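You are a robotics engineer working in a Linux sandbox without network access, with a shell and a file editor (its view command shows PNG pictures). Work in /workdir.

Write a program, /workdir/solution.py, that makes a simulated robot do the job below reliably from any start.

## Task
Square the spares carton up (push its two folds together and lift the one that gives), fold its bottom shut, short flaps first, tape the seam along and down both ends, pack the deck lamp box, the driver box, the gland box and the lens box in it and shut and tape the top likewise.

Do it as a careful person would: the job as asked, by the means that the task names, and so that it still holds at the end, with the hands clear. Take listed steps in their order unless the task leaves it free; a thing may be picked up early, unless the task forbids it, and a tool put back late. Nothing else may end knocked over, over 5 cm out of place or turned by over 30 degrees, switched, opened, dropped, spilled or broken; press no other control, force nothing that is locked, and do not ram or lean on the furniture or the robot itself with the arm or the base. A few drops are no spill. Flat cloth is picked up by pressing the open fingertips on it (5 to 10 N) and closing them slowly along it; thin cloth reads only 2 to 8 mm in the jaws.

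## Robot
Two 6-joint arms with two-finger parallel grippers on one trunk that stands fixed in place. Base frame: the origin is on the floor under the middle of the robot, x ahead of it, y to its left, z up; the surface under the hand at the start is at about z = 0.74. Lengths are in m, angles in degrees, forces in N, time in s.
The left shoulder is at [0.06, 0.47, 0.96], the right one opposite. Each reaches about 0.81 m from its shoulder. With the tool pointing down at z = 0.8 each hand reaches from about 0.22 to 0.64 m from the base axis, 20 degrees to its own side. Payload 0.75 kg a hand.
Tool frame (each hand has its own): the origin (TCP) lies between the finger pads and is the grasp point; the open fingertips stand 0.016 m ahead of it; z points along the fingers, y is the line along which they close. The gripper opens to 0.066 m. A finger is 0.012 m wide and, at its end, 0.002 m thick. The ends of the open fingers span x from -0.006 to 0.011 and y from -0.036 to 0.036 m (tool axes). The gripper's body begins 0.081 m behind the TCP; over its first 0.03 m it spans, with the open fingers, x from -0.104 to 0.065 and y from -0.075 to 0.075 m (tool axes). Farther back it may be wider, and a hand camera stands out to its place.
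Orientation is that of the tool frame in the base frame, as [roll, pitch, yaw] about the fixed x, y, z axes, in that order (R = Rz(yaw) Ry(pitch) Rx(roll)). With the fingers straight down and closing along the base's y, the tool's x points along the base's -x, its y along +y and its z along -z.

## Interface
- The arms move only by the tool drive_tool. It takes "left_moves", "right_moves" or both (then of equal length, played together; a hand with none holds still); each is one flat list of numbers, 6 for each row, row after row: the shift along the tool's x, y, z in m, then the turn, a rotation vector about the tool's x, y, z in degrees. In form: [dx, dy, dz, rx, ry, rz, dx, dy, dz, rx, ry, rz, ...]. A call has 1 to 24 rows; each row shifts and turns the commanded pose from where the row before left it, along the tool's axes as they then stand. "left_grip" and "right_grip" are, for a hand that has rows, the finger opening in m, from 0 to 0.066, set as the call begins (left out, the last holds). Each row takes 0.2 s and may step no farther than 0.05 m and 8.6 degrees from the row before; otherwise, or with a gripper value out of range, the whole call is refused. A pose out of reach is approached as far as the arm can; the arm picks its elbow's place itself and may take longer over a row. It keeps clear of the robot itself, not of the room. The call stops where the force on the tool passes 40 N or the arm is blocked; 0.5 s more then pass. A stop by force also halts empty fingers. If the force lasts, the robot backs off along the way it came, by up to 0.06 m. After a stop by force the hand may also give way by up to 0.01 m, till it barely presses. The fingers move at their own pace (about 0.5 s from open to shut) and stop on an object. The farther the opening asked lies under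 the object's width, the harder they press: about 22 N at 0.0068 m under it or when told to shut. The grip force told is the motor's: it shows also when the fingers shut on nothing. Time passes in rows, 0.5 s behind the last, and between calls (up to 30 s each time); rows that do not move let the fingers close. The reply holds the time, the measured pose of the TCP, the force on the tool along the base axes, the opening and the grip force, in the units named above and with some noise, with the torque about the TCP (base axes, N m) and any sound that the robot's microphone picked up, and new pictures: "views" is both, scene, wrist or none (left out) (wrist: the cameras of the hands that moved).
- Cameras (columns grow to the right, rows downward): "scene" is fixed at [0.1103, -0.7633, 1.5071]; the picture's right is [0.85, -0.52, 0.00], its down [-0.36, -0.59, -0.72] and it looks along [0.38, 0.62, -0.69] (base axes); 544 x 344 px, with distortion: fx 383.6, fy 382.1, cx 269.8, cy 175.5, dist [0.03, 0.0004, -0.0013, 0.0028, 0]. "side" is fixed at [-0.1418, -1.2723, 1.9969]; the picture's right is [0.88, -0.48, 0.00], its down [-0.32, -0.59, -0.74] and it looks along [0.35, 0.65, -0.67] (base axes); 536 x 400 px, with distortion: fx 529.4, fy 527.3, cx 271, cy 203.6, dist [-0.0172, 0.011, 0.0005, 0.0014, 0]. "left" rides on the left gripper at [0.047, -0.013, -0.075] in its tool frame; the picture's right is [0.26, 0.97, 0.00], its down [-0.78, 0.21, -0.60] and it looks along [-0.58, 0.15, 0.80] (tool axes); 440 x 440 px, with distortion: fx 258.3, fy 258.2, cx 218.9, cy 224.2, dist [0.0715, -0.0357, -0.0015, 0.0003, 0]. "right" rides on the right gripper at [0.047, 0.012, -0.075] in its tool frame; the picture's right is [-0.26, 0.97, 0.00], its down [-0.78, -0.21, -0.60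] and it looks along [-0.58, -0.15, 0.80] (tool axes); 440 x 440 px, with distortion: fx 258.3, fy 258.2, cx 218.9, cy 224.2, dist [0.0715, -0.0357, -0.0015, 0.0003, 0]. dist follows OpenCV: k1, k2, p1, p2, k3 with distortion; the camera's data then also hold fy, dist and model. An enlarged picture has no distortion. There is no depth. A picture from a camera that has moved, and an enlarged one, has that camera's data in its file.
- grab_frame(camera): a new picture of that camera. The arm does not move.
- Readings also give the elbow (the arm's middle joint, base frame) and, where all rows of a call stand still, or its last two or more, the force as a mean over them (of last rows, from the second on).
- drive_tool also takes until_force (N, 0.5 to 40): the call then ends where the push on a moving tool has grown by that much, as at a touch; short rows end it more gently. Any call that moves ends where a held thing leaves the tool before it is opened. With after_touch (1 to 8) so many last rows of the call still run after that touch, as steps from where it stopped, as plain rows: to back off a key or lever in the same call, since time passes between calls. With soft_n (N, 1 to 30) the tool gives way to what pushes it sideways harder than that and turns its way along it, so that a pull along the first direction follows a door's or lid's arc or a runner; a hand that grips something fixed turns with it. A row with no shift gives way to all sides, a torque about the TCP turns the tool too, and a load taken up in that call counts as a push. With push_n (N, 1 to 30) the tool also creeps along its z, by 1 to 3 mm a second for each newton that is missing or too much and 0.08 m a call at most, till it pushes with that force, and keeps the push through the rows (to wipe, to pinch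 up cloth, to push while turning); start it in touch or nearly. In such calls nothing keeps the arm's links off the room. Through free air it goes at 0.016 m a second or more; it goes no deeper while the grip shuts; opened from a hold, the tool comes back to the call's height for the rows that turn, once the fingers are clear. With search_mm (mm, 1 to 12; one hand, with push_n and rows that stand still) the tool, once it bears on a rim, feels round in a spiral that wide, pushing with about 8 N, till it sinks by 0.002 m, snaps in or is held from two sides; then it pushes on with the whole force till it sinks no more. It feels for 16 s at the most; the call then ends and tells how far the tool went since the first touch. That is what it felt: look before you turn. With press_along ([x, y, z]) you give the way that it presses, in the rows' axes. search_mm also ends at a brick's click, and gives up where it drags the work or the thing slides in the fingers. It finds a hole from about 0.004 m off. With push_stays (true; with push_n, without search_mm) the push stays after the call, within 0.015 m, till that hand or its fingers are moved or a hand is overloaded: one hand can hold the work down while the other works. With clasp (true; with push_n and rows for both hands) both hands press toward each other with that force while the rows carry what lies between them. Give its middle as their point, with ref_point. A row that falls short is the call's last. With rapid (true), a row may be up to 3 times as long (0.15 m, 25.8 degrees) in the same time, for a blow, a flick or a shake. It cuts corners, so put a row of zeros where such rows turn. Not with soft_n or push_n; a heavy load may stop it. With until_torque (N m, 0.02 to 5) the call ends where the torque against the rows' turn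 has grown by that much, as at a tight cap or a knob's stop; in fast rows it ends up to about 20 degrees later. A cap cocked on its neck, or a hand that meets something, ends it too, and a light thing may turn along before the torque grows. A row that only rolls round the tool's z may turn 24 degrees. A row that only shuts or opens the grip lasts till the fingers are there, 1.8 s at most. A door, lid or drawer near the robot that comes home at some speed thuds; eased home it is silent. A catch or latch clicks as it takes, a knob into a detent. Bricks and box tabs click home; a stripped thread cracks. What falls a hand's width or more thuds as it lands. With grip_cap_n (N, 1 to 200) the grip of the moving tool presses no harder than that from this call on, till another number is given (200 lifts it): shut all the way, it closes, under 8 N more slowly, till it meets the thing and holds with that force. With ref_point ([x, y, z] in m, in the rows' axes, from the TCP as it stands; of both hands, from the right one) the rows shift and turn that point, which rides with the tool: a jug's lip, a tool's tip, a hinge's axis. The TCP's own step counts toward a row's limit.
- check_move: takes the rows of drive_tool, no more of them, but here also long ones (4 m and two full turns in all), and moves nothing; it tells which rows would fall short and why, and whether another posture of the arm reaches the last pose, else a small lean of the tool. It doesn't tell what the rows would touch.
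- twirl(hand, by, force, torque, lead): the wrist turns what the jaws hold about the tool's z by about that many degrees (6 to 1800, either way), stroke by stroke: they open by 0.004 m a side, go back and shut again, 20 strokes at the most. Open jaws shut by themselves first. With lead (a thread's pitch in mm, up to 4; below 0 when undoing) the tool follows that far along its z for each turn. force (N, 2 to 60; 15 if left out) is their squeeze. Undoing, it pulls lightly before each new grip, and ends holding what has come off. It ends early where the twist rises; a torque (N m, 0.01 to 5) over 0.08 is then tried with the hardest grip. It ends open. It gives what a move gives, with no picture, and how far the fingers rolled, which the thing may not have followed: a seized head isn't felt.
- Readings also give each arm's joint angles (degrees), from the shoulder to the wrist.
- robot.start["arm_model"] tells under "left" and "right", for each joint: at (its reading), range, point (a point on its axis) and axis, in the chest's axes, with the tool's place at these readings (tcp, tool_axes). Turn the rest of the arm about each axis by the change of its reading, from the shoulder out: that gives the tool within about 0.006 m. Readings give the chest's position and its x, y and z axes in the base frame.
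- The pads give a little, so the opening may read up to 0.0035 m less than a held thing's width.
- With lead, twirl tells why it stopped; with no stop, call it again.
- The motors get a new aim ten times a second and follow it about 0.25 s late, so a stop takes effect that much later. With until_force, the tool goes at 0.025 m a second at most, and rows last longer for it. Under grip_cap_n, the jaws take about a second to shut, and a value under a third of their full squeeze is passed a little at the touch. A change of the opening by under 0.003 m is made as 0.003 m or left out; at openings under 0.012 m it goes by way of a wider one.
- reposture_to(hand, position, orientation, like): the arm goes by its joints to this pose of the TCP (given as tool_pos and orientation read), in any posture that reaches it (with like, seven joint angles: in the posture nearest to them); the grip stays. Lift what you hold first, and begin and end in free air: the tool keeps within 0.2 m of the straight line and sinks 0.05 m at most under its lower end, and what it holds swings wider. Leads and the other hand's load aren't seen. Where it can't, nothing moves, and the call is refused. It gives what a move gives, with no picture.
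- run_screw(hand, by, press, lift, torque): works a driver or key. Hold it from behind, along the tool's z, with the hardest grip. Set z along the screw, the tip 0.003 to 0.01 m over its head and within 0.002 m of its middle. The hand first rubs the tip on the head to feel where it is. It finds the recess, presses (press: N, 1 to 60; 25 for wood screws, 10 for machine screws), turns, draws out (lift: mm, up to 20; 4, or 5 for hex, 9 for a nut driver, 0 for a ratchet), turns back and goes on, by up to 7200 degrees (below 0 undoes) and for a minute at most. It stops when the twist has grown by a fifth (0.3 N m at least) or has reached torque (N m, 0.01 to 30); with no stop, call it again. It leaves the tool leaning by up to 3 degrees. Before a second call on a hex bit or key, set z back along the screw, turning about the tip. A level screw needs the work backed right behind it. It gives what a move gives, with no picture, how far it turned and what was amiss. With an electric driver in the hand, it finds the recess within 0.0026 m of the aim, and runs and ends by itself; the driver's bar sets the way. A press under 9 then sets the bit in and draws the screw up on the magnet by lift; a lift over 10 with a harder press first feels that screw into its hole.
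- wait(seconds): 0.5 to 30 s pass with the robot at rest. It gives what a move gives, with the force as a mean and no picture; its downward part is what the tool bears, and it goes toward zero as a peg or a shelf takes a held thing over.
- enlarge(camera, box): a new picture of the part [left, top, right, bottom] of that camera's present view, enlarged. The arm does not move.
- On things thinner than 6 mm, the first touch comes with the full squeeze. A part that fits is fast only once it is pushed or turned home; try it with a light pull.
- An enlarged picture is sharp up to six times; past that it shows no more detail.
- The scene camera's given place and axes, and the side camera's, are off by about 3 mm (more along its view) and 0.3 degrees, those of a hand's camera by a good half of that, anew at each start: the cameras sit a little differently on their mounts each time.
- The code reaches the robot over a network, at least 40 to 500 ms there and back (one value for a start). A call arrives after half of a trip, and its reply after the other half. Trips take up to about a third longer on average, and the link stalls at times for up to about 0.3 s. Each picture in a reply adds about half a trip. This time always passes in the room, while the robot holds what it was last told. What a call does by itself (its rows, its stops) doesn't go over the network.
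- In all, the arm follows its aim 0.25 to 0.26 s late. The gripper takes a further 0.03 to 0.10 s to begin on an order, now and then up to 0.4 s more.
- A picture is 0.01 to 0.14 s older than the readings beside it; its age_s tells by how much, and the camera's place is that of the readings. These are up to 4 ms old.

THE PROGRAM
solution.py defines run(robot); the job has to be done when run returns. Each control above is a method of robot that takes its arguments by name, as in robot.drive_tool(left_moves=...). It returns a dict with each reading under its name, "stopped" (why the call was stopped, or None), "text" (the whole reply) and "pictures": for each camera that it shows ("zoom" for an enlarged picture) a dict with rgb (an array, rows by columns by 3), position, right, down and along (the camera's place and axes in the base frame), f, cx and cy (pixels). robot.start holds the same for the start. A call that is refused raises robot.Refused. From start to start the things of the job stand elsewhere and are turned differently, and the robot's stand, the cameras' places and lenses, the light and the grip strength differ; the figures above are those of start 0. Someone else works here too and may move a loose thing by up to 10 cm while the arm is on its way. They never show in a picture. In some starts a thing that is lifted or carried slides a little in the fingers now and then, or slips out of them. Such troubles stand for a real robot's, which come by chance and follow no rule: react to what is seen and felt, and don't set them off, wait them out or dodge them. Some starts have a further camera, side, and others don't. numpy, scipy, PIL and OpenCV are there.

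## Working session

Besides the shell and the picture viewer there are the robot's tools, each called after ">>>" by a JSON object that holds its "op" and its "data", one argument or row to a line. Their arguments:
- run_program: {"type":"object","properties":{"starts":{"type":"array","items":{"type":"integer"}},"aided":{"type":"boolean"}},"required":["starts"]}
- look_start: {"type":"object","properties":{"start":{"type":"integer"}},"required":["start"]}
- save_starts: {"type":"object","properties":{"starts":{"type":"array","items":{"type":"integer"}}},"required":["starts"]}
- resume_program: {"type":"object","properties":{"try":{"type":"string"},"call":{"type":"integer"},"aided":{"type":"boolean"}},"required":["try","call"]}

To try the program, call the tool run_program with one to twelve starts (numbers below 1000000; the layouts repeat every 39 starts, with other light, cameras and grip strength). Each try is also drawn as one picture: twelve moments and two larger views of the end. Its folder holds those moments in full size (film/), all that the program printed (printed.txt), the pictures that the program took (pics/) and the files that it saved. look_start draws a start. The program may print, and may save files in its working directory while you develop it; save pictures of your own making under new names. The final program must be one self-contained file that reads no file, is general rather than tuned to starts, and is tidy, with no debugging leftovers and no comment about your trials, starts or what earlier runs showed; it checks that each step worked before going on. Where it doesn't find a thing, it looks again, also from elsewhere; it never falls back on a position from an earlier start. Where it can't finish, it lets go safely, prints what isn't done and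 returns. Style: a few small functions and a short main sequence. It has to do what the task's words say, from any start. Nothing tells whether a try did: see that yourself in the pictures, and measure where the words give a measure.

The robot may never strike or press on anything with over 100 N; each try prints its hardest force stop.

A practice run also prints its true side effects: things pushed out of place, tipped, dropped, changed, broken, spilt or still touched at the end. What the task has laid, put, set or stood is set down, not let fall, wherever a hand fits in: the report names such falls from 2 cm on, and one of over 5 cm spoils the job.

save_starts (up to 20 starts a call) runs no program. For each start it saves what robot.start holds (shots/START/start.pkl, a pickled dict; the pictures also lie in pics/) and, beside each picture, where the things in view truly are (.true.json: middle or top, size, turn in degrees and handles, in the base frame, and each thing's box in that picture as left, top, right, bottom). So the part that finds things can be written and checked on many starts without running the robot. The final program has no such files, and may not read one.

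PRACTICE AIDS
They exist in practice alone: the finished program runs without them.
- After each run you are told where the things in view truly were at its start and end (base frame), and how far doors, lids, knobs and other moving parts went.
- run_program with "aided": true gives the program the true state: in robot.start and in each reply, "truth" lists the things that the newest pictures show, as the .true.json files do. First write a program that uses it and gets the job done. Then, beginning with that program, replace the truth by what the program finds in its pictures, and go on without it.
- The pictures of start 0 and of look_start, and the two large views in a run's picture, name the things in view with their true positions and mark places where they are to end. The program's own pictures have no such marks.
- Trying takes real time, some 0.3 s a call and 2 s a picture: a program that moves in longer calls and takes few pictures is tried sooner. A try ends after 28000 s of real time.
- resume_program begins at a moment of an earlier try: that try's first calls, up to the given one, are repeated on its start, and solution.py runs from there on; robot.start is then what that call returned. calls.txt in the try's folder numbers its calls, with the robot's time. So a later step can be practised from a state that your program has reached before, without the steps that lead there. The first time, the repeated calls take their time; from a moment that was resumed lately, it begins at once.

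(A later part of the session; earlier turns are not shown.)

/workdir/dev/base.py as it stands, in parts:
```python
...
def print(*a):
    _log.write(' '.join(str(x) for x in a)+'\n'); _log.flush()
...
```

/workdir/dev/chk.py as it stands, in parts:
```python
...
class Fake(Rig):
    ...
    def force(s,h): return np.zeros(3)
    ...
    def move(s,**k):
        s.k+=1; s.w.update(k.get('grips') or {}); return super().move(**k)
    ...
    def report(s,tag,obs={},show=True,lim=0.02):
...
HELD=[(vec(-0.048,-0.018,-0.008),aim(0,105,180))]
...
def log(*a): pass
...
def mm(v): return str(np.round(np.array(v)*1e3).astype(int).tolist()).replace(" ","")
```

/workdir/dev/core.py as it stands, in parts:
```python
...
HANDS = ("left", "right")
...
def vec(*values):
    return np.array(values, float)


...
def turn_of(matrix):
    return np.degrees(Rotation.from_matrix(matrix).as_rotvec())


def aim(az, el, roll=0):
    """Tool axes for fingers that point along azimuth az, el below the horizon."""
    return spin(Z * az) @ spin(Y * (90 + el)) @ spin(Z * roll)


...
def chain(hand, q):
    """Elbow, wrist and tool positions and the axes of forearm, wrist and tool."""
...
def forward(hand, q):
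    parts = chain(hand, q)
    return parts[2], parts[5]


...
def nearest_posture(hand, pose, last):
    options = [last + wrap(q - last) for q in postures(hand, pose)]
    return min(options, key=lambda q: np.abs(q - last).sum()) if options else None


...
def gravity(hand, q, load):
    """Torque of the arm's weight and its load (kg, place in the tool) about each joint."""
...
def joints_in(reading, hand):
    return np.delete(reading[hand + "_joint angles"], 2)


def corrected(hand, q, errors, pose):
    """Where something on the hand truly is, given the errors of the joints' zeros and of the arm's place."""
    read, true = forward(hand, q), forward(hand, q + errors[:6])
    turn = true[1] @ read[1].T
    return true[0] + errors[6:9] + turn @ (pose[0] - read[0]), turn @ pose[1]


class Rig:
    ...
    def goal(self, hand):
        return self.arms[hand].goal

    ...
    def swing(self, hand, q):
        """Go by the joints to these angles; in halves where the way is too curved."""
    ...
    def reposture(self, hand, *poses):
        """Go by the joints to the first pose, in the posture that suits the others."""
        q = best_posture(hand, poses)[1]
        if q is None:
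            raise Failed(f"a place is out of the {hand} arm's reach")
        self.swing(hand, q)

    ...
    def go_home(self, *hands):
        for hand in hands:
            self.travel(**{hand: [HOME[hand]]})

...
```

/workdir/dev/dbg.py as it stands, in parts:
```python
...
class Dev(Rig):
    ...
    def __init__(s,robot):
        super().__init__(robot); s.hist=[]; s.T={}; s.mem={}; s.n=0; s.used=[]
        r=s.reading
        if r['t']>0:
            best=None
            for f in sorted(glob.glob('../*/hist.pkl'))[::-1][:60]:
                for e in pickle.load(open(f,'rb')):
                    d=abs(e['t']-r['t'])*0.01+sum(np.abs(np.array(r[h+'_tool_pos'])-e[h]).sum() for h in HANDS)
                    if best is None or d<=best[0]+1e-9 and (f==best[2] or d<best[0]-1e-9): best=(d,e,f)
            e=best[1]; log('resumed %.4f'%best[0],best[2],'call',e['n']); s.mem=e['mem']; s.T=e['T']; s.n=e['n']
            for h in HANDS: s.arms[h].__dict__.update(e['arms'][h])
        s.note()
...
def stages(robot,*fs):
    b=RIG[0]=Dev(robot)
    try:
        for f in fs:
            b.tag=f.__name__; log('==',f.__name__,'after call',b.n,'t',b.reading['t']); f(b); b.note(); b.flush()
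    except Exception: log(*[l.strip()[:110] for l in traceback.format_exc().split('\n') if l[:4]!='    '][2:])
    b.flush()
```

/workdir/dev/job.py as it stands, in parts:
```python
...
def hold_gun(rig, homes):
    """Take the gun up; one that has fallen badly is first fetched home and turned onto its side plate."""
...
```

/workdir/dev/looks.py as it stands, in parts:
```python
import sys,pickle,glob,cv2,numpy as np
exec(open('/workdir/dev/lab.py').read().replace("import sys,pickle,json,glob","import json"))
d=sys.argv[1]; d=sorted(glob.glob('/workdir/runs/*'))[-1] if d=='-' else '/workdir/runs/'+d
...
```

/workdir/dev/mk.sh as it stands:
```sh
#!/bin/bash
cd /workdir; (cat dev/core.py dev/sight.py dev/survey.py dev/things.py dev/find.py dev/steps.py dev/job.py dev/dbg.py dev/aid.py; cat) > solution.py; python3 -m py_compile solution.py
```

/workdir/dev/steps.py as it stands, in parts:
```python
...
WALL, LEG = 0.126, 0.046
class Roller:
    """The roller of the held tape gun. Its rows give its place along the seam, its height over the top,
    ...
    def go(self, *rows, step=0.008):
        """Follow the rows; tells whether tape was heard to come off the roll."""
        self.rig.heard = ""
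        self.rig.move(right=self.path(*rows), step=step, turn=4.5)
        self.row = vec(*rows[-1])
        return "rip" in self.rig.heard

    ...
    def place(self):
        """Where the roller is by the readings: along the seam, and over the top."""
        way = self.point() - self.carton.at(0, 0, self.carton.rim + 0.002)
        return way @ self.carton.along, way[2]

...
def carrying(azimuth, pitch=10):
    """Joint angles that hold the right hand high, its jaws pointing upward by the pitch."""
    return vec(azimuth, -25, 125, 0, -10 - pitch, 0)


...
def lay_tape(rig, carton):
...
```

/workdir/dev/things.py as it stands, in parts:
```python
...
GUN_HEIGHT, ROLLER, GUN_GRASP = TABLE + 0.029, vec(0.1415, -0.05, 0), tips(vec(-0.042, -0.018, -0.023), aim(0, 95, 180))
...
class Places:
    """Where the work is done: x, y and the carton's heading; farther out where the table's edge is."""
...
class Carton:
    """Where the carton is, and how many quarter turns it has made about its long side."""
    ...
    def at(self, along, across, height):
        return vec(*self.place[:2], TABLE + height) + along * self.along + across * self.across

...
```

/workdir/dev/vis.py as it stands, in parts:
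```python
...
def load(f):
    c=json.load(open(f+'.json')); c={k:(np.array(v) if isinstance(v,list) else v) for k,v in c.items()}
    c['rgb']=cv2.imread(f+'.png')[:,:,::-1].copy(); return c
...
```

```bash
cd /workdir; grep -h "blocked" runs/082*/log.txt runs/090*/log.txt | grep -v CLEAR | cut -c1-120; cat > /tmp/bl.py <<'EOF'
exec(open('/workdir/dev/chk.py').read())
import pickle,glob,re
for f in sorted(glob.glob('/workdir/runs/%s*/log.txt'%sys.argv[1])):
    L=open(f).read(); H=pickle.load(open(f.replace('log.txt','hist.pkl'),'rb'))
    for m in re.finditer(r'>#(\d+) t\S+ lay_tape.*?(?=gun#)',L,re.S):
        a=int(m.group(1)); bl=re.search(r'#(\d+) R[^\n]*blocked',m.group(0))
        E=[e for e in H if a<e['n']<a+45 and e['used']==['right'] and e['q']['right'][0]>75 and e['q']['right'][4]<0]
        if not E: continue
        e=next((e for e in H if bl and e['n']==int(bl.group(1))),E[0])
        b=Fake(); b.S=[({h:e['q'][h] for h in HANDS},{'left':0,'right':0.022},HELD[0],0)]
        r=b.report('',{},show=False)
        el={h:chain(h,e['q'][h]) for h in HANDS}
        print(f[14:26],e['n'],'BLOCKED' if bl else 'ok     ',e['q']['right'].round(),e['q']['left'].round(),{k:round(v[0]*1e3) for k,v in r.items() if v[0]<0.04 and ('/' in k or 'platf' in k)},mm(el['right'][0]),mm(el['right'][1]),mm(el['left'][1]))
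EOF
python3 /tmp/bl.py 090; python3 /tmp/bl.py 082
```

```text
#229 R[232,159,918] e[0,0,0] F[0,-8,-4] w25 stopped in row 2 (right hand): the arm was blocked; the commanded pose is no
#299 R[246,149,925] e[0,0,0] F[0,-1,-3] w24 stopped in row 1 (right hand): the arm was blocked; the commanded pose is no
#297 R[249,164,923] e[0,0,0] F[-1,-7,-4] w26 stopped in row 1 (right hand): the arm was blocked; the commanded pose is n
#362 R[248,172,909] e[0,0,0] F[1,-2,-3] w24 stopped in row 2 (right hand): the arm was blocked; the commanded pose is no
#364 R[219,155,877] e[0,0,0] F[0,3,-2] w24 stopped in row 6 (right hand): the arm was blocked; the commanded pose is now
#427 R[236,158,928] e[0,0,0] F[0,-2,-3] w23 stopped in row 24 (right hand): the arm was blocked; the commanded pose is n
#266 R[243,162,925] e[0,0,0] F[0,-2,-3] w23 stopped in row 24 (right hand): the arm was blocked; the commanded pose is n
#268 R[217,142,898] e[0,0,0] F[-1,2,-3] w23 stopped in row 6 (right hand): the arm was blocked; the commanded pose is no
090_start171 299 BLOCKED [  85.   43.   78.   89.  -46. -141.] [ 39.  49.  54.  59.  72. -94.] {'Rhand-platform': 40} [82,-224,1141] [106,32,986] [491,117,1049]
090_start174 297 BLOCKED [  87.   50.   65.   95.  -56. -147.] [ 45.  53.  46.  53.  79. -98.] {'Rhand-platform': 35, 'Lhand/gun': 32} [73,-201,1105] [85,70,978] [465,65,1047]
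090_start174 362 BLOCKED [  88.   54.   59.   97.  -58. -150.] [  45.   52.   49.   53.   78. -100.] {'Rhand-platform': 23, 'Lhand/gun': 38} [71,-192,1086] [82,83,966] [462,71,1045]
090_start174 427 BLOCKED [  89.   48.   68.   95.  -57. -147.] [ 45.  51.  50.  54.  75. -98.] {'Lhand/gun': 35} [66,-206,1115] [73,64,985] [457,68,1045]
090_start174 675 ok      [ 79.  15. 121.  63. -74. -36.] [  45.   60.   48.   54.   73. -104.] {'Lhand/gun': 35} [86,-336,1234] [125,-134,1016] [464,60,973]
090_start188 288 ok      [  88.   37.   81.   75.  -46. -133.] [ 41.  48.  54.  58.  71. -95.] {} [66,-242,1163] [73,22,1020] [481,106,1048]
090_start188 535 ok      [  88.   49.   73.   76.  -51. -131.] [  40.   57.   52.   59.   69. -102.] {'Rhand-platform': 22} [67,-205,1112] [74,49,952] [494,104,975]
090_start190 266 BLOCKED [  89.   50.   64.   92.  -56. -145.] [ 44.  54.  44.  56.  78. -96.] {} [64,-201,1105] [69,72,981] [470,67,1047]
090_start190 328 ok      [ 77.   4. 123.  54. -67. -38.] [ 46.  56.  41.  55.  76. -92.] {} [77,-394,1256] [131,-158,1078] [464,56,1047]
090_start190 570 ok      [ 78.  17. 121.  55. -75. -30.] [  44.   62.   41.   56.   75. -101.] {} [90,-328,1229] [131,-132,1007] [478,60,976]
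082_start121 240 ok      [ 80.   4. 119.  63. -67. -46.] [ 44.  51.  49.  61.  75. -94.] {} [74,-388,1254] [118,-142,1089] [465,75,1054]
082_start134 237 ok      [ 80.   8. 118.  59. -72. -43.] [ 45.  53.  46.  56.  79. -96.] {'Ltip/gun': 38} [77,-370,1249] [119,-132,1071] [463,65,1049]
082_start134 390 ok      [ 78.   3. 121.  61. -63. -45.] [ 46.  53.  46.  56.  77. -95.] {} [76,-394,1256] [125,-151,1087] [461,62,1049]
082_start134 599 ok      [ 81.  16. 121.  59. -75. -34.] [  45.   59.   47.   57.   74. -103.] {} [82,-331,1231] [114,-131,1010] [466,61,977]
082_start139 215 ok      [  83.   40.   76.   82.  -41. -139.] [ 40.  51.  49.  55.  74. -94.] {'Lhand/gun': 25} [88,-232,1150] [119,36,1018] [490,103,1048]
082_start139 433 ok      [  83.   47.   79.   69.  -42. -124.] [  41.   56.   54.   57.   67. -101.] {'Rhand-platform': 11, 'Lhand/gun': 28} [91,-212,1121] [119,29,944] [488,103,976]
082_start146 225 ok      [ 75.  -3. 129.  55. -65. -46.] [ 44.  50.  52.  58.  77. -98.] {} [71,-429,1263] [133,-194,1087] [464,81,1049]
082_start146 434 ok      [ 76.   7. 133.  55. -72. -35.] [  44.   60.   46.   58.   77. -103.] {} [84,-376,1250] [131,-190,1019] [477,69,976]
082_start153 227 ok      [ 79.   9. 118.  58. -77. -42.] [  44.   52.   48.   59.   79. -101.] {'Ltip/gun': 33} [80,-367,1247] [126,-133,1066] [472,79,1048]
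082_start154 229 BLOCKED [  88.   50.   66.   96.  -56. -145.] [ 46.  50.  52.  56.  74. -99.] {'Rhand-platform': 31, 'Lhand/gun': 40} [67,-202,1106] [75,68,975] [454,69,1047]
082_start154 291 ok      [ 79.   8. 117.  63. -69. -43.] [  45.   49.   54.   56.   74. -100.] {'Ltip/gun': 36, 'Lhand/Rtip': 37, 'Lhand/gun': 29} [79,-372,1249] [127,-129,1080] [453,75,1047]
082_start155 260 ok      [ 81.   4. 119.  63. -68. -44.] [  45.   50.   50.   55.   77. -102.] {} [73,-388,1254] [112,-141,1089] [457,70,1050]
```

```bash
cd /workdir; cat > /tmp/bl2.py <<'EOF'
exec(open('/workdir/dev/chk.py').read())
import pickle,glob,re
for run,n in (('090_start171',299),('090_start174',297),('090_start188',288),('082_start139',215)):
    H=pickle.load(open('/workdir/runs/%s/hist.pkl'%run,'rb'))
    print(run)
    for e in H:
        if n-4<=e['n']<=n+1:
            A=e['arms']['right']; T=e['T']
            print(e['n'],'t%.1f'%e['t'],e['used'],'q',e['q']['right'].round(),'want',A['q'].round(),mm(e['right']),np.round(e['F']['right'],1),T['red tape gun']['centre'],T['red tape gun']['tilt'])
EOF
python3 /tmp/bl2.py; grep -n "^29[5-9]\|^30[01]" runs/090_start171/calls.txt; cat dev/body.py
```

```text
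090_start171
295 t495.9 ['right'] q [ 66.   4. 117.  53. -49. -39.] want [ 68.   5. 118.  49. -48. -39.] [369,-61,1110] [-1.4 -5.3  4.   0.1  0.2  0.1] [0.358, -0.059, 1.071] 90
298 t507.7 ['right'] q [  85.   43.   76.   90.  -47. -143.] want [  85.   39.   77.   85.  -47. -145.] [257,144,928] [ -2.2  23.1 -12.3   0.5   0.2  -0.3] [0.262, 0.119, 0.943] 73
299 t508.9 ['right'] q [  85.   43.   78.   89.  -46. -141.] want [  86.   42.   78.   85.  -46. -141.] [260,138,917] [ 0.3 -1.1 -3.4  0.2  0.1  0. ] [0.264, 0.113, 0.929] 72
300 t510.1 ['left'] q [  85.   43.   78.   89.  -46. -141.] want [  86.   42.   78.   85.  -46. -141.] [260,138,917] [-0.2 -0.6 -2.5  0.3  0.1 -0. ] [0.264, 0.113, 0.929] 72
300 t510.1 ['left'] q [  85.   43.   78.   89.  -46. -141.] want [  86.   42.   78.   85.  -46. -141.] [260,138,917] [-0.2 -0.6 -2.5  0.3  0.1 -0. ] [0.264, 0.113, 0.929] 72
090_start174
293 t541.6 ['right'] q [ 73.  -0. 127.  59. -69. -41.] want [ 73.   1. 128.  58. -68. -42.] [336,-125,1111] [0.8 0.6 9.  0.3 0.2 0.1] [0.332, -0.126, 1.07] 90
294 t544.2 ['right'] q [ 79.   9. 115.  66. -72. -47.] want [ 80.  10. 116.  64. -71. -47.] [313,-61,1109] [-0.1 -5.4  3.7  0.2  0.1  0.1] [0.308, -0.063, 1.07] 89
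297 t557.2 ['right'] q [  87.   50.   65.   95.  -56. -147.] want [  88.   50.   65.   93.  -55. -147.] [256,156,918] [-0.6 -7.1 -4.   0.3  0.1  0.1] [0.27, 0.126, 0.921] 77
298 t558.6 ['left'] q [  87.   50.   65.   95.  -56. -147.] want [  88.   50.   65.   93.  -55. -147.] [256,156,918] [ 0.3 -7.1 -3.4  0.3  0.1  0.1] [0.27, 0.126, 0.921] 77
298 t558.6 ['left'] q [  87.   50.   65.   95.  -56. -147.] want [  88.   50.   65.   93.  -55. -147.] [256,156,918] [ 0.3 -7.1 -3.4  0.3  0.1  0.1] [0.27, 0.126, 0.921] 77
090_start188
284 t561.0 ['right'] q [ 61.  -1. 127.  28. -50. -22.] want [ 58.  -0. 128.  33. -49. -26.] [359,-88,1118] [-0.7 -4.8  4.5  0.1  0.2  0.1] [0.382, -0.131, 1.069] 90
285 t563.7 ['right'] q [ 72.   5. 120.  41. -54. -33.] want [ 69.   5. 120.  46. -53. -36.] [319,-32,1120] [-0.8 -5.7  3.6  0.2  0.2  0.1] [0.343, -0.073, 1.069] 89
288 t577.1 ['right'] q [  88.   37.   81.   75.  -46. -133.] want [  85.   37.   82.   80.  -45. -139.] [214,159,988] [-2.7 12.7 -6.3  0.7  0.4 -0.3] [0.254, 0.1, 0.977] 77
289 t578.7 ['right'] q [  88.   36.   83.   74.  -46. -132.] want [  85.   36.   83.   79.  -45. -138.] [218,155,987] [-2.7 11.5 -6.5  0.8  0.3 -0.2] [0.257, 0.095, 0.975] 77
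082_start139
211 t370.0 ['right'] q [ 57.   2. 124.  36. -51. -26.] want [ 58.   3. 124.  35. -52. -27.] [401,-107,1107] [-1.3 -5.   3.6  0.1  0.3  0.1] [0.392, -0.119, 1.07] 90
212 t372.5 ['right'] q [ 67.   8. 116.  47. -54. -35.] want [ 68.   9. 116.  46. -55. -37.] [366,-48,1106] [-1.1 -5.8  2.5  0.2  0.2  0.1] [0.356, -0.061, 1.07] 89
215 t384.5 ['right'] q [  83.   40.   76.   82.  -41. -139.] want [  83.   40.   76.   81.  -43. -142.] [265,162,967] [-1.5 13.8 -5.1  0.6  0.3 -0.3] [0.274, 0.122, 0.976] 76
216 t385.3 ['right'] q [  83.   39.   78.   81.  -41. -138.] want [  83.   39.   78.   80.  -43. -140.] [268,157,968] [-2.3 15.2 -5.5  0.7  0.3 -0.3] [0.276, 0.117, 0.974] 76
295:295 495.9 s drive_tool
296:296 501.4 s drive_tool
297:297 506.8 s drive_tool
298:298 507.7 s drive_tool
299:299 508.9 s drive_tool
300:300 510.1 s drive_tool
301:301 512.8 s drive_tool
# offline collision shapes (tool frame boxes: xlo,xhi,ylo,yhi,zlo,zhi)
def hand_boxes(w=0.066):
    B=[(-0.017,0.022,-0.076,0.076,-0.10,-0.076),(0.04,0.064,-0.024,0.024,-0.096,-0.072),(0.02,0.045,-0.012,0.012,-0.105,-0.092),
       (-0.11,-0.062,-0.022,0.022,-0.135,-0.098),(-0.07,-0.02,-0.018,0.018,-0.14,-0.115),(-0.032,0.032,-0.033,0.033,-0.17,-0.10),(-0.034,0.034,-0.04,0.04,-0.235,-0.17)]
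    for s in (1,-1):
        for z0,z1,x0,x1,th in ((0.0,0.016,-0.006,0.011,0.005),(-0.025,0.0,-0.013,0.02,0.012),(-0.076,-0.025,-0.024,0.031,0.026)):
            B.append((x0,x1,*sorted((s*w/2,s*(w/2+th))),z0,z1))
    return B
def box_points(b,n=0.006):
    g=[np.linspace(b[2*i],b[2*i+1],int((b[2*i+1]-b[2*i])/n)+2) for i in range(3)]
    P=np.stack(np.meshgrid(*g,indexing='ij'),-1); m=np.ones(P.shape[:3],bool); m[1:-1,1:-1,1:-1]=False
    return P[m]
def hand_points(w=0.066,n=0.006): return np.vstack([box_points(b,n) for b in hand_boxes(w)])
def draw_boxes(im,view,pose,B,col=(0,255,0)):
    for b in B:
        C=np.array([[b[i],b[2+j],b[4+k]] for i in (0,1) for j in (0,1) for k in (0,1)])@pose[1].T+pose[0]
        u,v=view.pixels(C)
        for i in range(8):
            for d in (1,2,4):
                if not i&d: cv2.line(im,(int(u[i]),int(v[i])),(int(u[i+d]),int(v[i+d])),col,1,cv2.LINE_AA)
def load_pic(f):
    d=json.load(open(f+'.json')); im=cv2.imread(f+'.png'); d['rgb']=im[:,:,::-1]; return View(d),im
```

```bash
cd /workdir; cat > /tmp/bl3.py <<'EOF'
exec(open('/workdir/dev/lab.py').read())
import re
for f in sorted(glob.glob('/workdir/runs/082*/log.txt')+glob.glob('/workdir/runs/090*/log.txt')):
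    L=open(f).read(); H=pickle.load(open(f.replace('log.txt','hist.pkl'),'rb'))
    for m in re.finditer(r'>#(\d+) t\S+ lay_tape.*?(?=gun#)',L,re.S):
        a=int(m.group(1)); bl=re.search(r'#(\d+) R[^\n]*blocked',m.group(0))
        E=[e for e in H if a<e['n']<a+48 and e['used']==['right'] and e['q']['right'][5]<-100 and e['q']['right'][4]<0]
        if not E: continue
        e=E[0]; A=e['arms']['right']; p,R=corrected('right',e['q']['right'],A['errors'],(np.array(e['right']),forward('right',e['q']['right'])[1]))
        T=e['T']; c=Carton(*e['mem']['c']); g=T['red tape gun']
        print(f[14:26],e['n'],bl.group(1) if bl else 'ok ','st%d'%c.stance,mm(c.place[:2]),'%.0f'%c.az,'at',mm(p),'e',mm(p-A['goal'][0]),'turn',turn_of(R@A['goal'][1].T).round(),'F',np.round(e['F']['right'][:3]),'q',e['q']['right'].round(),'tilt',g['tilt'],'gz',g['centre'][2])
EOF
python3 /tmp/bl3.py
```

```text
082_start121 243 ok  st1 [319,-124] 113 at [236,154,977] e [-6,4,5] turn [2. 1. 1.] F [-1.  8. -6.] q [  89.   42.   70.   90.  -55. -144.] tilt 76 gz 0.984
082_start134 240 ok  st1 [320,-123] 112 at [238,156,977] e [-11,5,5] turn [3. 1. 1.] F [-2. 15. -6.] q [  88.   41.   73.   85.  -50. -140.] tilt 74 gz 0.982
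082_start134 393 ok  st1 [320,-123] 112 at [237,143,971] e [-9,5,1] turn [2. 1. 1.] F [-3. 15. -6.] q [  89.   41.   74.   88.  -54. -143.] tilt 75 gz 0.984
082_start134 602 ok  st3 [318,-123] 112 at [237,157,880] e [-10,4,-18] turn [0. 1. 1.] F [ -1.  21. -11.] q [  89.   53.   69.   84.  -54. -134.] tilt 74 gz 0.888
082_start139 215 ok  st1 [386,-103] 121 at [259,164,974] e [-11,5,3] turn [2. 1. 1.] F [-2. 14. -5.] q [  83.   40.   76.   82.  -41. -139.] tilt 76 gz 0.976
082_start139 433 ok  st3 [387,-103] 123 at [253,164,903] e [-10,7,4] turn [2. 1. 1.] F [-2. 12. -8.] q [  83.   47.   79.   69.  -42. -124.] tilt 76 gz 0.905
082_start146 229 ok  st1 [316,-117] 113 at [230,158,975] e [-5,3,3] turn [1. 0. 1.] F [-3.  7. -7.] q [  91.   44.   69.   88.  -56. -150.] tilt 76 gz 0.98
082_start146 438 ok  st3 [318,-120] 111 at [244,159,903] e [-6,4,5] turn [2. 0. 1.] F [-2. 12. -7.] q [  90.   54.   63.   88.  -60. -145.] tilt 76 gz 0.91
082_start153 230 ok  st1 [320,-120] 112 at [237,162,974] e [-5,3,0] turn [1. 1. 1.] F [-1. 12. -7.] q [  87.   41.   76.   84.  -49. -138.] tilt 73 gz 0.961
082_start154 229 229 st1 [321,-120] 114 at [232,159,918] e [0,0,0] turn [-0.  0. -0.] F [-0. -8. -4.] q [  88.   50.   66.   96.  -56. -145.] tilt 73 gz 0.916
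082_start154 294 ok  st1 [321,-120] 114 at [234,164,976] e [-6,4,4] turn [2. 1. 1.] F [-2. 13. -6.] q [  88.   44.   68.   92.  -52. -142.] tilt 76 gz 0.972
082_start155 263 ok  st1 [319,-123] 114 at [234,154,974] e [-5,4,2] turn [1. 1. 0.] F [-2. 12. -7.] q [  90.   42.   71.   90.  -56. -142.] tilt 76 gz 0.977
090_start171 298 299 st1 [385,-105] 124 at [243,155,936] e [-15,6,-36] turn [-2.  1.  1.] F [ -2.  23. -12.] q [  85.   43.   76.   90.  -47. -143.] tilt 73 gz 0.943
090_start174 297 297 st1 [320,-117] 111 at [249,164,923] e [0,0,0] turn [-0. -0. -0.] F [-1. -7. -4.] q [  87.   50.   65.   95.  -56. -147.] tilt 77 gz 0.921
090_start174 362 362 st1 [320,-117] 111 at [248,172,909] e [0,0,0] turn [ 0.  0. -0.] F [ 1. -2. -3.] q [  88.   54.   59.   97.  -58. -150.] tilt 72 gz 0.915
090_start174 427 427 st1 [320,-117] 111 at [236,158,928] e [0,0,0] turn [-0. -0. -0.] F [ 0. -2. -3.] q [  89.   48.   68.   95.  -57. -147.] tilt 73 gz 0.938
090_start174 678 ok  st3 [323,-123] 113 at [241,160,902] e [-9,7,5] turn [2. 1. 1.] F [-2. 13. -7.] q [  88.   53.   66.   92.  -60. -140.] tilt 76 gz 0.906
090_start188 288 ok  st1 [373,-112] 124 at [240,146,975] e [-12,4,5] turn [2. 1. 1.] F [-3. 13. -6.] q [  88.   37.   81.   75.  -46. -133.] tilt 77 gz 0.977
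090_start188 535 ok  st3 [378,-107] 122 at [253,157,902] e [-9,5,6] turn [2. 1. 1.] F [-2. 12. -7.] q [  88.   49.   73.   76.  -51. -131.] tilt 76 gz 0.902
090_start190 266 266 st1 [329,-119] 113 at [243,162,925] e [0,0,0] turn [-0.  0. -0.] F [-0. -2. -3.] q [  89.   50.   64.   92.  -56. -145.] tilt 74 gz 0.929
090_start190 331 ok  st1 [329,-119] 113 at [239,134,973] e [-7,3,2] turn [2. 1. 1.] F [-3. 13. -6.] q [  88.   38.   81.   82.  -50. -135.] tilt 77 gz 0.972
090_start190 573 ok  st3 [335,-123] 113 at [253,153,901] e [-8,4,4] turn [2. 1. 1.] F [-2. 12. -8.] q [  88.   50.   72.   80.  -53. -130.] tilt 75 gz 0.9
```

```bash
cd /workdir; cat > /tmp/bl4.py <<'EOF'
exec(open('/workdir/dev/chk.py').read())
import pickle,glob,re
for f in sorted(glob.glob('/workdir/runs/082*/log.txt')+glob.glob('/workdir/runs/090*/log.txt')):
    L=open(f).read(); H=pickle.load(open(f.replace('log.txt','hist.pkl'),'rb'))
    for m in re.finditer(r'>#(\d+) t\S+ lay_tape.*?(?=gun#)',L,re.S):
        a=int(m.group(1)); bl=re.search(r'#(\d+) R[^\n]*blocked',m.group(0))
        E=[i for i,e in enumerate(H) if a<e['n']<a+48 and e['used']==['right'] and e['q']['right'][5]<-100 and e['q']['right'][4]<0]
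        if not E: continue
        e,e0=H[E[0]],H[E[0]-1]; c=Carton(*e['mem']['c'])
        # grasp from last goal
        A=e0['arms']['right']; G=np.column_stack([-Z,-c.along,-c.across]); turn=G.T@A['goal'][1]
        b=Fake(); b.arms['right'].q=A['q']; ro=Roller(b,c,(vec(-0.045,-0.018,-0.008),turn)); ro.row=vec(0.098,-0.005,0,0)
        path=ro.path((0.1, 0.011, 10, 0), (0.108, 0.011, 65, 0), (0.13, 0.005, 78, 8), (0.136, -0.013, 78, 15), (0.106, -0.013, 78, 15))
        q=A['q']; ql=e0['q']['left']+e0['arms']['left']['errors'][:6]
        for k,p in enumerate(path):
            q=nearest_posture('right',p,q); b.S.append(({'left':ql,'right':q},{'left':0,'right':0.022},ro.grasp,k))
        r=b.report('',{},show=False)
        print(f[14:26],'BL' if bl else 'ok',len(path),{k:(round(v[0]*1e3),v[1]) for k,v in r.items() if v[0]<0.05 and ('/' in k or 'platf' in k)},'dqL',(e['q']['left']-e0['q']['left']).round(1),'dFL',(vec(*e['F']['left'][:3])-e0['F']['left'][:3]).round())
EOF
python3 /tmp/bl4.py
```

```text
082_start121 ok 13 {'Ltip/gun': (33, 1), 'Lhand/Rtip': (47, 0), 'Lhand/gun': (21, 12), 'Larm/gun': (29, 9)} dqL [ 0.1 -0.1  0.3  0.1 -0.1  0. ] dFL [-3.  2. -2.]
082_start134 ok 13 {'Ltip/gun': (30, 2), 'Lhand/Rtip': (46, 0), 'Lhand/gun': (18, 12), 'Larm/gun': (18, 9)} dqL [ 0.1 -0.1  0.1  0.  -0.1  0. ] dFL [-2.  2. -1.]
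082_start134 ok 13 {'Ltip/gun': (32, 0), 'Lhand/Rtip': (44, 0), 'Lhand/gun': (23, 12), 'Larm/gun': (16, 9)} dqL [ 0.  -0.1  0.2  0.1 -0.1  0. ] dFL [-5.  5. -2.]
082_start134 ok 13 {'Rtip-platform': (46, 11), 'Rhand-platform': (8, 11), 'Ltip/gun': (35, 0), 'Lhand/Rtip': (48, 0), 'Lhand/gun': (24, 12), 'Larm/gun': (41, 7)} dqL [ 0.1  0.1 -0.1  0.1  0.   0. ] dFL [ 1. -1. -1.]
082_start139 ok 13 {'Ltip/gun': (27, 1), 'Lhand/Rtip': (45, 0), 'Lhand/gun': (16, 12), 'Larm/gun': (39, 9)} dqL [-0.1 -0.1  0.2  0.1 -0.1  0. ] dFL [-3.  1.  0.]
082_start139 ok 13 {'Rhand-platform': (8, 11), 'Ltip/gun': (31, 0), 'Lhand/Rtip': (46, 0), 'Lhand/gun': (20, 12)} dqL [ 0.1  0.1 -0.1  0.1 -0.1  0. ] dFL [ 1. -1. -0.]
082_start146 ok 13 {'Ltip/gun': (34, 1), 'Lhand/Rtip': (50, 0), 'Lhand/gun': (22, 12), 'Larm/gun': (31, 9)} dqL [ 0.   0.   0.   0.2 -0.1  0. ] dFL [-1.  1.  1.]
082_start146 ok 13 {'Rtip-platform': (48, 11), 'Rhand-platform': (10, 11), 'Ltip/gun': (37, 1), 'Lhand/gun': (25, 12), 'Larm/gun': (35, 8)} dqL [ 0.   0.1 -0.2  0.1 -0.1  0. ] dFL [ 3. -3.  2.]
082_start153 ok 13 {'Ltip/gun': (31, 1), 'Lhand/Rtip': (49, 0), 'Lhand/gun': (19, 12), 'Larm/gun': (22, 9)} dqL [ 0.  -0.1  0.2  0.1 -0.1  0. ] dFL [-1.  2.  1.]
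082_start154 BL 13 {'Ltip/gun': (28, 1), 'Lhand/Rtip': (47, 0), 'Lhand/gun': (16, 12), 'Larm/gun': (30, 9)} dqL [ 0.1  0.  -0.1 -0.1  0.1  0.3] dFL [ -2.   2. -18.]
082_start154 ok 13 {'Ltip/gun': (26, 6), 'Lhand/Rtip': (48, 0), 'Lhand/gun': (13, 12), 'Larm/gun': (35, 9)} dqL [ 0.1  0.   0.1  0.2  0.  -0.1] dFL [-2.  1. -0.]
082_start155 ok 13 {'Ltip/gun': (31, 2), 'Lhand/Rtip': (47, 0), 'Lhand/gun': (19, 12), 'Larm/gun': (31, 9)} dqL [ 0.   0.   0.1  0.2 -0.1  0. ] dFL [-1.  1. -1.]
090_start171 BL 13 {'Ltip/gun': (30, 1), 'Lhand/Rtip': (49, 0), 'Lhand/gun': (18, 12)} dqL [ 0.1 -0.1  0.1  0.1 -0.1  0. ] dFL [-1.  0. -1.]
090_start174 BL 13 {'Ltip/gun': (29, 1), 'Lhand/Rtip': (46, 0), 'Lhand/gun': (17, 12), 'Larm/gun': (11, 9)} dqL [ 0.   0.   0.   0.3 -0.1  0. ] dFL [ -2.   2. -20.]
090_start174 BL 13 {'Ltip/gun': (28, 2), 'Lhand/Rtip': (47, 0), 'Lhand/gun': (14, 12), 'Larm/gun': (18, 9)} dqL [ 0.1 -0.1  0.2  0.2 -0.1 -0.1] dFL [ -6.   4. -22.]
090_start174 BL 13 {'Ltip/gun': (26, 0), 'Lhand/Rtip': (43, 0), 'Lhand/gun': (16, 12), 'Larm/gun': (21, 8)} dqL [ 0.  -0.1  0.1  0.1 -0.1  0. ] dFL [ -5.   3. -21.]
090_start174 ok 13 {'Rtip-platform': (46, 11), 'Rhand-platform': (10, 11), 'Ltip/gun': (32, 0), 'Lhand/Rtip': (48, 0), 'Lhand/gun': (23, 12), 'Larm/gun': (43, 8)} dqL [ 0.   0.1 -0.2  0.1 -0.1  0. ] dFL [ 1. -2.  1.]
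090_start188 ok 13 {'Ltip/gun': (33, 1), 'Lhand/Rtip': (48, 0), 'Lhand/gun': (22, 12)} dqL [ 0.  -0.1  0.2  0.1 -0.1  0. ] dFL [-2.  2. -1.]
090_start188 ok 13 {'Rtip-platform': (48, 11), 'Rhand-platform': (11, 11), 'Ltip/gun': (36, 0), 'Lhand/Rtip': (49, 0), 'Lhand/gun': (26, 12)} dqL [ 0.   0.   0.   0.1 -0.1  0. ] dFL [-1.  1.  0.]
090_start190 BL 13 {'Ltip/gun': (32, 0), 'Lhand/Rtip': (45, 0), 'Lhand/gun': (23, 12), 'Larm/gun': (15, 9)} dqL [ 0.1 -0.1  0.2  0.2 -0.1  0. ] dFL [ -1.   1. -21.]
090_start190 ok 13 {'Ltip/gun': (25, 0), 'Lhand/Rtip': (40, 0), 'Lhand/gun': (26, 3), 'Larm/Rtip': (49, 9), 'Larm/gun': (8, 9)} dqL [ 0.  -0.2  0.3  0.1 -0.1 -0.2] dFL [ 0. -1.  1.]
090_start190 ok 13 {'Rhand-platform': (8, 11), 'Ltip/gun': (34, 0), 'Lhand/Rtip': (45, 0), 'Lhand/gun': (26, 12), 'Larm/gun': (34, 8)} dqL [ 0.   0.1 -0.1  0.2 -0.1  0. ] dFL [ 1. -2.  0.]
```

```bash
cd /workdir; python3 - <<'EOF'
s=open('/tmp/bl4.py').read()
s=s[:s.index("        for k,p in enumerate(path):")]+'''        Qs=[]
        for k,p in enumerate(path):
            q=nearest_posture('right',p,q); Qs.append(q)
        tq=[gravity('right',q,A['load'])[1] for q in Qs]
        print(f[14:26],'BL' if bl else 'ok','st%d'%c.stance,'t%.0f'%e['t'],'q2 want',np.round([q[1] for q in Qs[-4:]],1),'got %.1f'%(e['q']['right'][1]+A['errors'][1]),'tq',np.round(tq[-4:],2),'raw q2 %.0f q23 %.0f'%(Qs[-2][1],Qs[-2][1]+Qs[-2][2]))
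'''
open('/tmp/bl5.py','w').write(s)
EOF
python3 /tmp/bl5.py
```

```text
082_start121 ok st1 t438 q2 want [42.2 47.  49.1 43.1] got 42.7 tq [10.48 10.9  11.11 10.59] raw q2 49 q23 108
082_start134 ok st1 t410 q2 want [41.6 46.  48.  42.3] got 41.6 tq [10.49 10.89 11.11 10.58] raw q2 48 q23 110
082_start134 ok st1 t748 q2 want [43.5 48.9 51.5 44.8] got 41.3 tq [10.64 11.07 11.3  10.76] raw q2 52 q23 104
082_start134 ok st3 t1134 q2 want [50.6 55.2 57.1 51.4] got 53.4 tq [10.72 11.11 11.31 10.82] raw q2 57 q23 116
082_start139 ok st1 t384 q2 want [38.6 42.7 44.8 40.1] got 40.3 tq [10.43 10.8  11.04 10.6 ] raw q2 45 q23 112
082_start139 ok st3 t789 q2 want [44.9 48.6 50.4 46.4] got 46.9 tq [10.46 10.81 11.03 10.63] raw q2 50 q23 123
082_start146 ok st1 t403 q2 want [43.5 48.4 50.6 44.4] got 43.4 tq [10.61 11.02 11.24 10.71] raw q2 51 q23 107
082_start146 ok st3 t803 q2 want [53.8 59.4 61.8 54.9] got 53.7 tq [10.96 11.35 11.56 11.05] raw q2 62 q23 110
082_start153 ok st1 t449 q2 want [40.  44.  45.9 40.6] got 40.3 tq [10.4  10.79 11.01 10.49] raw q2 46 q23 113
082_start154 BL st1 t414 q2 want [43.7 48.8 51.1 44.7] got 49.9 tq [10.61 11.02 11.24 10.72] raw q2 51 q23 106
082_start154 ok st1 t546 q2 want [42.  46.5 48.6 42.8] got 43.7 tq [10.5  10.91 11.12 10.6 ] raw q2 49 q23 109
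082_start155 ok st1 t483 q2 want [42.1 46.8 49.  43. ] got 42.7 tq [10.47 10.89 11.1  10.58] raw q2 49 q23 108
090_start171 BL st1 t508 q2 want [37.7 42.  44.3 39.6] got 42.4 tq [10.28 10.66 10.91 10.47] raw q2 44 q23 112
090_start174 BL st1 t557 q2 want [45.2 50.2 52.6 45.9] got 49.9 tq [10.77 11.18 11.4  10.86] raw q2 53 q23 105
090_start174 BL st1 t697 q2 want [45.8 51.  53.5 46.6] got 53.9 tq [10.81 11.22 11.44 10.9 ] raw q2 53 q23 104
090_start174 BL st1 t836 q2 want [45.1 50.8 53.6 46.4] got 47.8 tq [10.8  11.24 11.47 10.93] raw q2 54 q23 102
090_start174 ok st3 t1342 q2 want [51.3 56.4 58.5 52.5] got 52.3 tq [10.77 11.16 11.37 10.87] raw q2 59 q23 113
090_start188 ok st1 t577 q2 want [35.6 39.6 41.6 37.2] got 37.0 tq [10.05 10.43 10.67 10.23] raw q2 42 q23 115
090_start188 ok st3 t1109 q2 want [47.  51.6 53.6 49. ] got 48.9 tq [10.56 10.93 11.16 10.74] raw q2 54 q23 118
090_start190 BL st1 t448 q2 want [43.6 48.6 50.9 44.6] got 50.7 tq [10.64 11.05 11.27 10.75] raw q2 51 q23 106
090_start190 ok st1 t574 q2 want [41.2 46.1 48.4 42.5] got 37.9 tq [10.53 10.95 11.18 10.66] raw q2 48 q23 107
090_start190 ok st3 t1032 q2 want [49.4 53.8 55.7 50.4] got 50.5 tq [10.68 11.06 11.26 10.78] raw q2 56 q23 117
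```

```bash
cd /workdir/dev; cat > /tmp/t1.py <<'EOF'
def t1(b):
    homes=[]; hold_gun(b,homes); b.go_home('left')
    b.move(left=(vec(0.35,0.45,1.05),aim(-10,80)))
    c=Carton(1,*Places(0.17).taping); ro=Roller(b,c,GUN_GRASP)
    b.swing("right", carrying(0, 58))
    b.reposture("right", *ro.path(ro.row, (-WALL, -LEG, -65, 6), (0, 0, 0, 0), (WALL, 0, 78, 15)))
    for dy,step in ((0,0.008),(0.02,0.008),(0.02,0.003),(0,0.008),(-0.03,0.008)):
        ro.carton=Carton(1,*Places(0.17).taping+(0,dy,0)); log('-- dy',dy,step)
        try:
            ro.go((0.098,0.02,0,0),step=0.03)
            for row in ((0.108, 0.011, 65, 0), (0.13, 0.005, 78, 8), (0.136, -0.013, 78, 15), (0.126, -0.013, 78, 15),(0.106, -0.013, 78, 15),(0.106, -0.013, 78, 15),(0.09, -0.013, 78, 15),(0.16, -0.02, 70, 5),(0.2, -0.02, 50, -5),(0.25, -0.02, 30, -5),(0.19, 0.03, 5, 0)):
                ro.go(row,step=0.012 if row[2]==65 or row[0]>0.15 else step)
                q=joints_in(b.reading,'right')+b.arms['right'].errors[:6]
                log(row,'e',mm(b.at('right')[0]-b.goal('right')[0]),'dq',(q-b.arms['right'].q).round(1),'F',b.force('right').round(),'tq %.1f'%gravity('right',q,b.arms['right'].load)[1])
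        except Failed as x:
            log('FAIL',x); b.swing('right',b.arms['right'].q+(0,-15,30,0,0,0))
def run(robot): stages(robot,s_cal,t1)
EOF
./mk.sh < /tmp/t1.py
```

```text
(no output)
```

>>> {"op": "run_program", "data": {
  "starts": [174,190],
  "aided": true
}}

```text
start 174: the program ran to its end; ended at 112 s after 55 calls; force stops 0; side effects: wj gun is still touched; picture: runs/091_start174/film.png
truly, at the start (base frame, m): spares carton middle [0.272, -0.229, 0.742], turned -87.0 degrees; deck lamp box middle [0.364, -0.045, 0.761], turned -86.0 degrees; spares carton inside top [0.228, -0.232, 0.818], turned -87.0 degrees; driver box middle [0.327, 0.072, 0.755], turned 25.0 degrees; gland box middle [0.392, 0.168, 0.756], turned 170.0 degrees; lens box middle [0.528, 0.045, 0.753], turned -59.0 degrees; leaflet middle [0.593, -0.267, 0.873], turned -92.0 degrees; spares carton back top flap middle [0.369, -0.374, 0.751], turned to 0.0 degrees (shut 90.0, open 0.0); spares carton right top flap middle [0.367, -0.409, 0.744], turned to -0.0 degrees (shut 90.0, open 0.0); spares carton back wall middle [0.281, -0.379, 0.751], turned to 178.0 degrees (shut 90.0, open 0.0); spares carton front top flap middle [0.361, -0.224, 0.742], turned to 0.0 degrees (shut 90.0, open 0.0); spares carton left top flap middle [0.355, -0.189, 0.748], turned to 0.0 degrees (shut 90.0, open 0.0); red tape gun middle [0.384, -0.612, 0.769], turned -9.0 degrees; spares carton left wall middle [0.27, -0.194, 0.748], turned to 2.0 degrees (shut 90.0, open 0.0); spares carton back bottom flap middle [0.192, -0.384, 0.751], turned to 0.0 degrees (shut 90.0, open 0.0); spares carton front bottom flap middle [0.183, -0.234, 0.742], turned to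 0.0 degrees (shut 90.0, open 0.0)
truly, at the end (base frame, m): spares carton middle [0.272, -0.229, 0.742], turned -87.0 degrees; deck lamp box middle [0.364, -0.045, 0.761], turned -86.0 degrees; spares carton inside top [0.228, -0.232, 0.818], turned -87.0 degrees; driver box middle [0.327, 0.072, 0.755], turned 25.0 degrees; gland box middle [0.392, 0.168, 0.756], turned 170.0 degrees; lens box middle [0.528, 0.045, 0.753], turned -59.0 degrees; red tape gun middle [0.263, 0.023, 0.89], turned -82.0 degrees; spares carton left wall middle [0.27, -0.194, 0.748], turned to 2.0 degrees (shut 90.0, open 0.0); spares carton left top flap middle [0.355, -0.189, 0.748], turned to 0.0 degrees (shut 90.0, open 0.0); spares carton left bottom flap middle [0.185, -0.199, 0.748], turned to 0.0 degrees (shut 90.0, open 0.0); spares carton front top flap middle [0.361, -0.224, 0.742], turned to 0.0 degrees (shut 90.0, open 0.0); spares carton front bottom flap middle [0.183, -0.234, 0.742], turned to 0.0 degrees (shut 90.0, open 0.0)
truly, parts that move: spares carton back top flap turns from 90 (shut) to 0 (open) degrees: 0 at the start, 0 to 0 on the way, 0 at the end; spares carton right top flap turns from 90 (shut) to 0 (open) degrees: -0 at the start, -0 to -0 on the way, -0 at the end; spares carton back wall turns from 90 (shut) to 0 (open) degrees: 178 at the start, 178 to 178 on the way, 178 at the end; spares carton front top flap turns from 90 (shut) to 0 (open) degrees: 0 at the start, 0 to 0 on the way, 0 at the end; spares carton left top flap turns from 90 (shut) to 0 (open) degrees: 0 at the start, 0 to 0 on the way, 0 at the end; spares carton left wall turns from 90 (shut) to 0 (open) degrees: 2 at the start, 2 to 2 on the way, 2 at the end; spares carton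 back bottom flap turns from 90 (shut) to 0 (open) degrees: 0 at the start, 0 to 0 on the way, 0 at the end; spares carton front bottom flap turns from 90 (shut) to 0 (open) degrees: 0 at the start, 0 to 0 on the way, 0 at the end

start 190: the program ran to its end; ended at 171 s after 84 calls; force stops 0; side effects: wj gun is still touched; picture: runs/091_start190/film.png
truly, at the start (base frame, m): spares carton middle [0.485, -0.167, 0.742], turned -89.0 degrees; deck lamp box middle [0.269, 0.015, 0.761], turned -114.0 degrees; spares carton inside top [0.441, -0.168, 0.818], turned -89.0 degrees; driver box middle [0.298, 0.187, 0.755], turned -112.0 degrees; gland box middle [0.515, 0.129, 0.756], turned 15.0 degrees; lens box middle [0.631, 0.069, 0.753], turned 157.0 degrees; spares carton front bottom flap middle [0.396, -0.169, 0.742], turned to 0.0 degrees (shut 90.0, open 0.0); spares carton left bottom flap middle [0.4, -0.134, 0.748], turned to 0.0 degrees (shut 90.0, open 0.0); spares carton back bottom flap middle [0.399, -0.319, 0.751], turned to 0.0 degrees (shut 90.0, open 0.0); spares carton right bottom flap middle [0.403, -0.354, 0.744], turned to -0.0 degrees (shut 90.0, open 0.0); spares carton left wall middle [0.485, -0.132, 0.748], turned to 2.0 degrees (shut 90.0, open 0.0); spares carton back wall middle [0.488, -0.317, 0.751], turned to 178.0 degrees (shut 90.0, open 0.0); spares carton right wall middle [0.488, -0.353, 0.744], turned to 2.0 degrees (shut 90.0, open 0.0); spares carton left top flap middle [0.569, -0.131, 0.748], turned to 0.0 degrees (shut 90.0, open 0.0); spares carton front top flap middle [0.574, -0.166, 0.742], turned to 0.0 degrees (shut 90.0, open 0.0); spares carton back top flap middle [0.577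, -0.316, 0.751], turned to 0.0 degrees (shut 90.0, open 0.0)
truly, at the end (base frame, m): spares carton middle [0.485, -0.167, 0.742], turned -89.0 degrees; deck lamp box middle [0.269, 0.015, 0.761], turned -114.0 degrees; spares carton inside top [0.441, -0.168, 0.818], turned -89.0 degrees; driver box middle [0.298, 0.187, 0.755], turned -112.0 degrees; gland box middle [0.515, 0.129, 0.756], turned 15.0 degrees; lens box middle [0.631, 0.069, 0.753], turned 157.0 degrees; red tape gun middle [0.256, -0.009, 1.09], turned -90.0 degrees; spares carton left bottom flap middle [0.4, -0.134, 0.748], turned to 0.0 degrees (shut 90.0, open 0.0)
truly, parts that move: spares carton front bottom flap turns from 90 (shut) to 0 (open) degrees: 0 at the start, 0 to 0 on the way, 0 at the end; spares carton left bottom flap turns from 90 (shut) to 0 (open) degrees: 0 at the start, 0 to 0 on the way, 0 at the end; spares carton back bottom flap turns from 90 (shut) to 0 (open) degrees: 0 at the start, 0 to 0 on the way, 0 at the end; spares carton right bottom flap turns from 90 (shut) to 0 (open) degrees: -0 at the start, -0 to -0 on the way, -0 at the end; spares carton left wall turns from 90 (shut) to 0 (open) degrees: 2 at the start, 2 to 2 on the way, 2 at the end; spares carton back wall turns from 90 (shut) to 0 (open) degrees: 178 at the start, 178 to 178 on the way, 178 at the end; spares carton right wall turns from 90 (shut) to 0 (open) degrees: 2 at the start, 2 to 2 on the way, 2 at the end; spares carton left top flap turns from 90 (shut) to 0 (open) degrees: 0 at the start, 0 to 0 on the way, 0 at the end
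```

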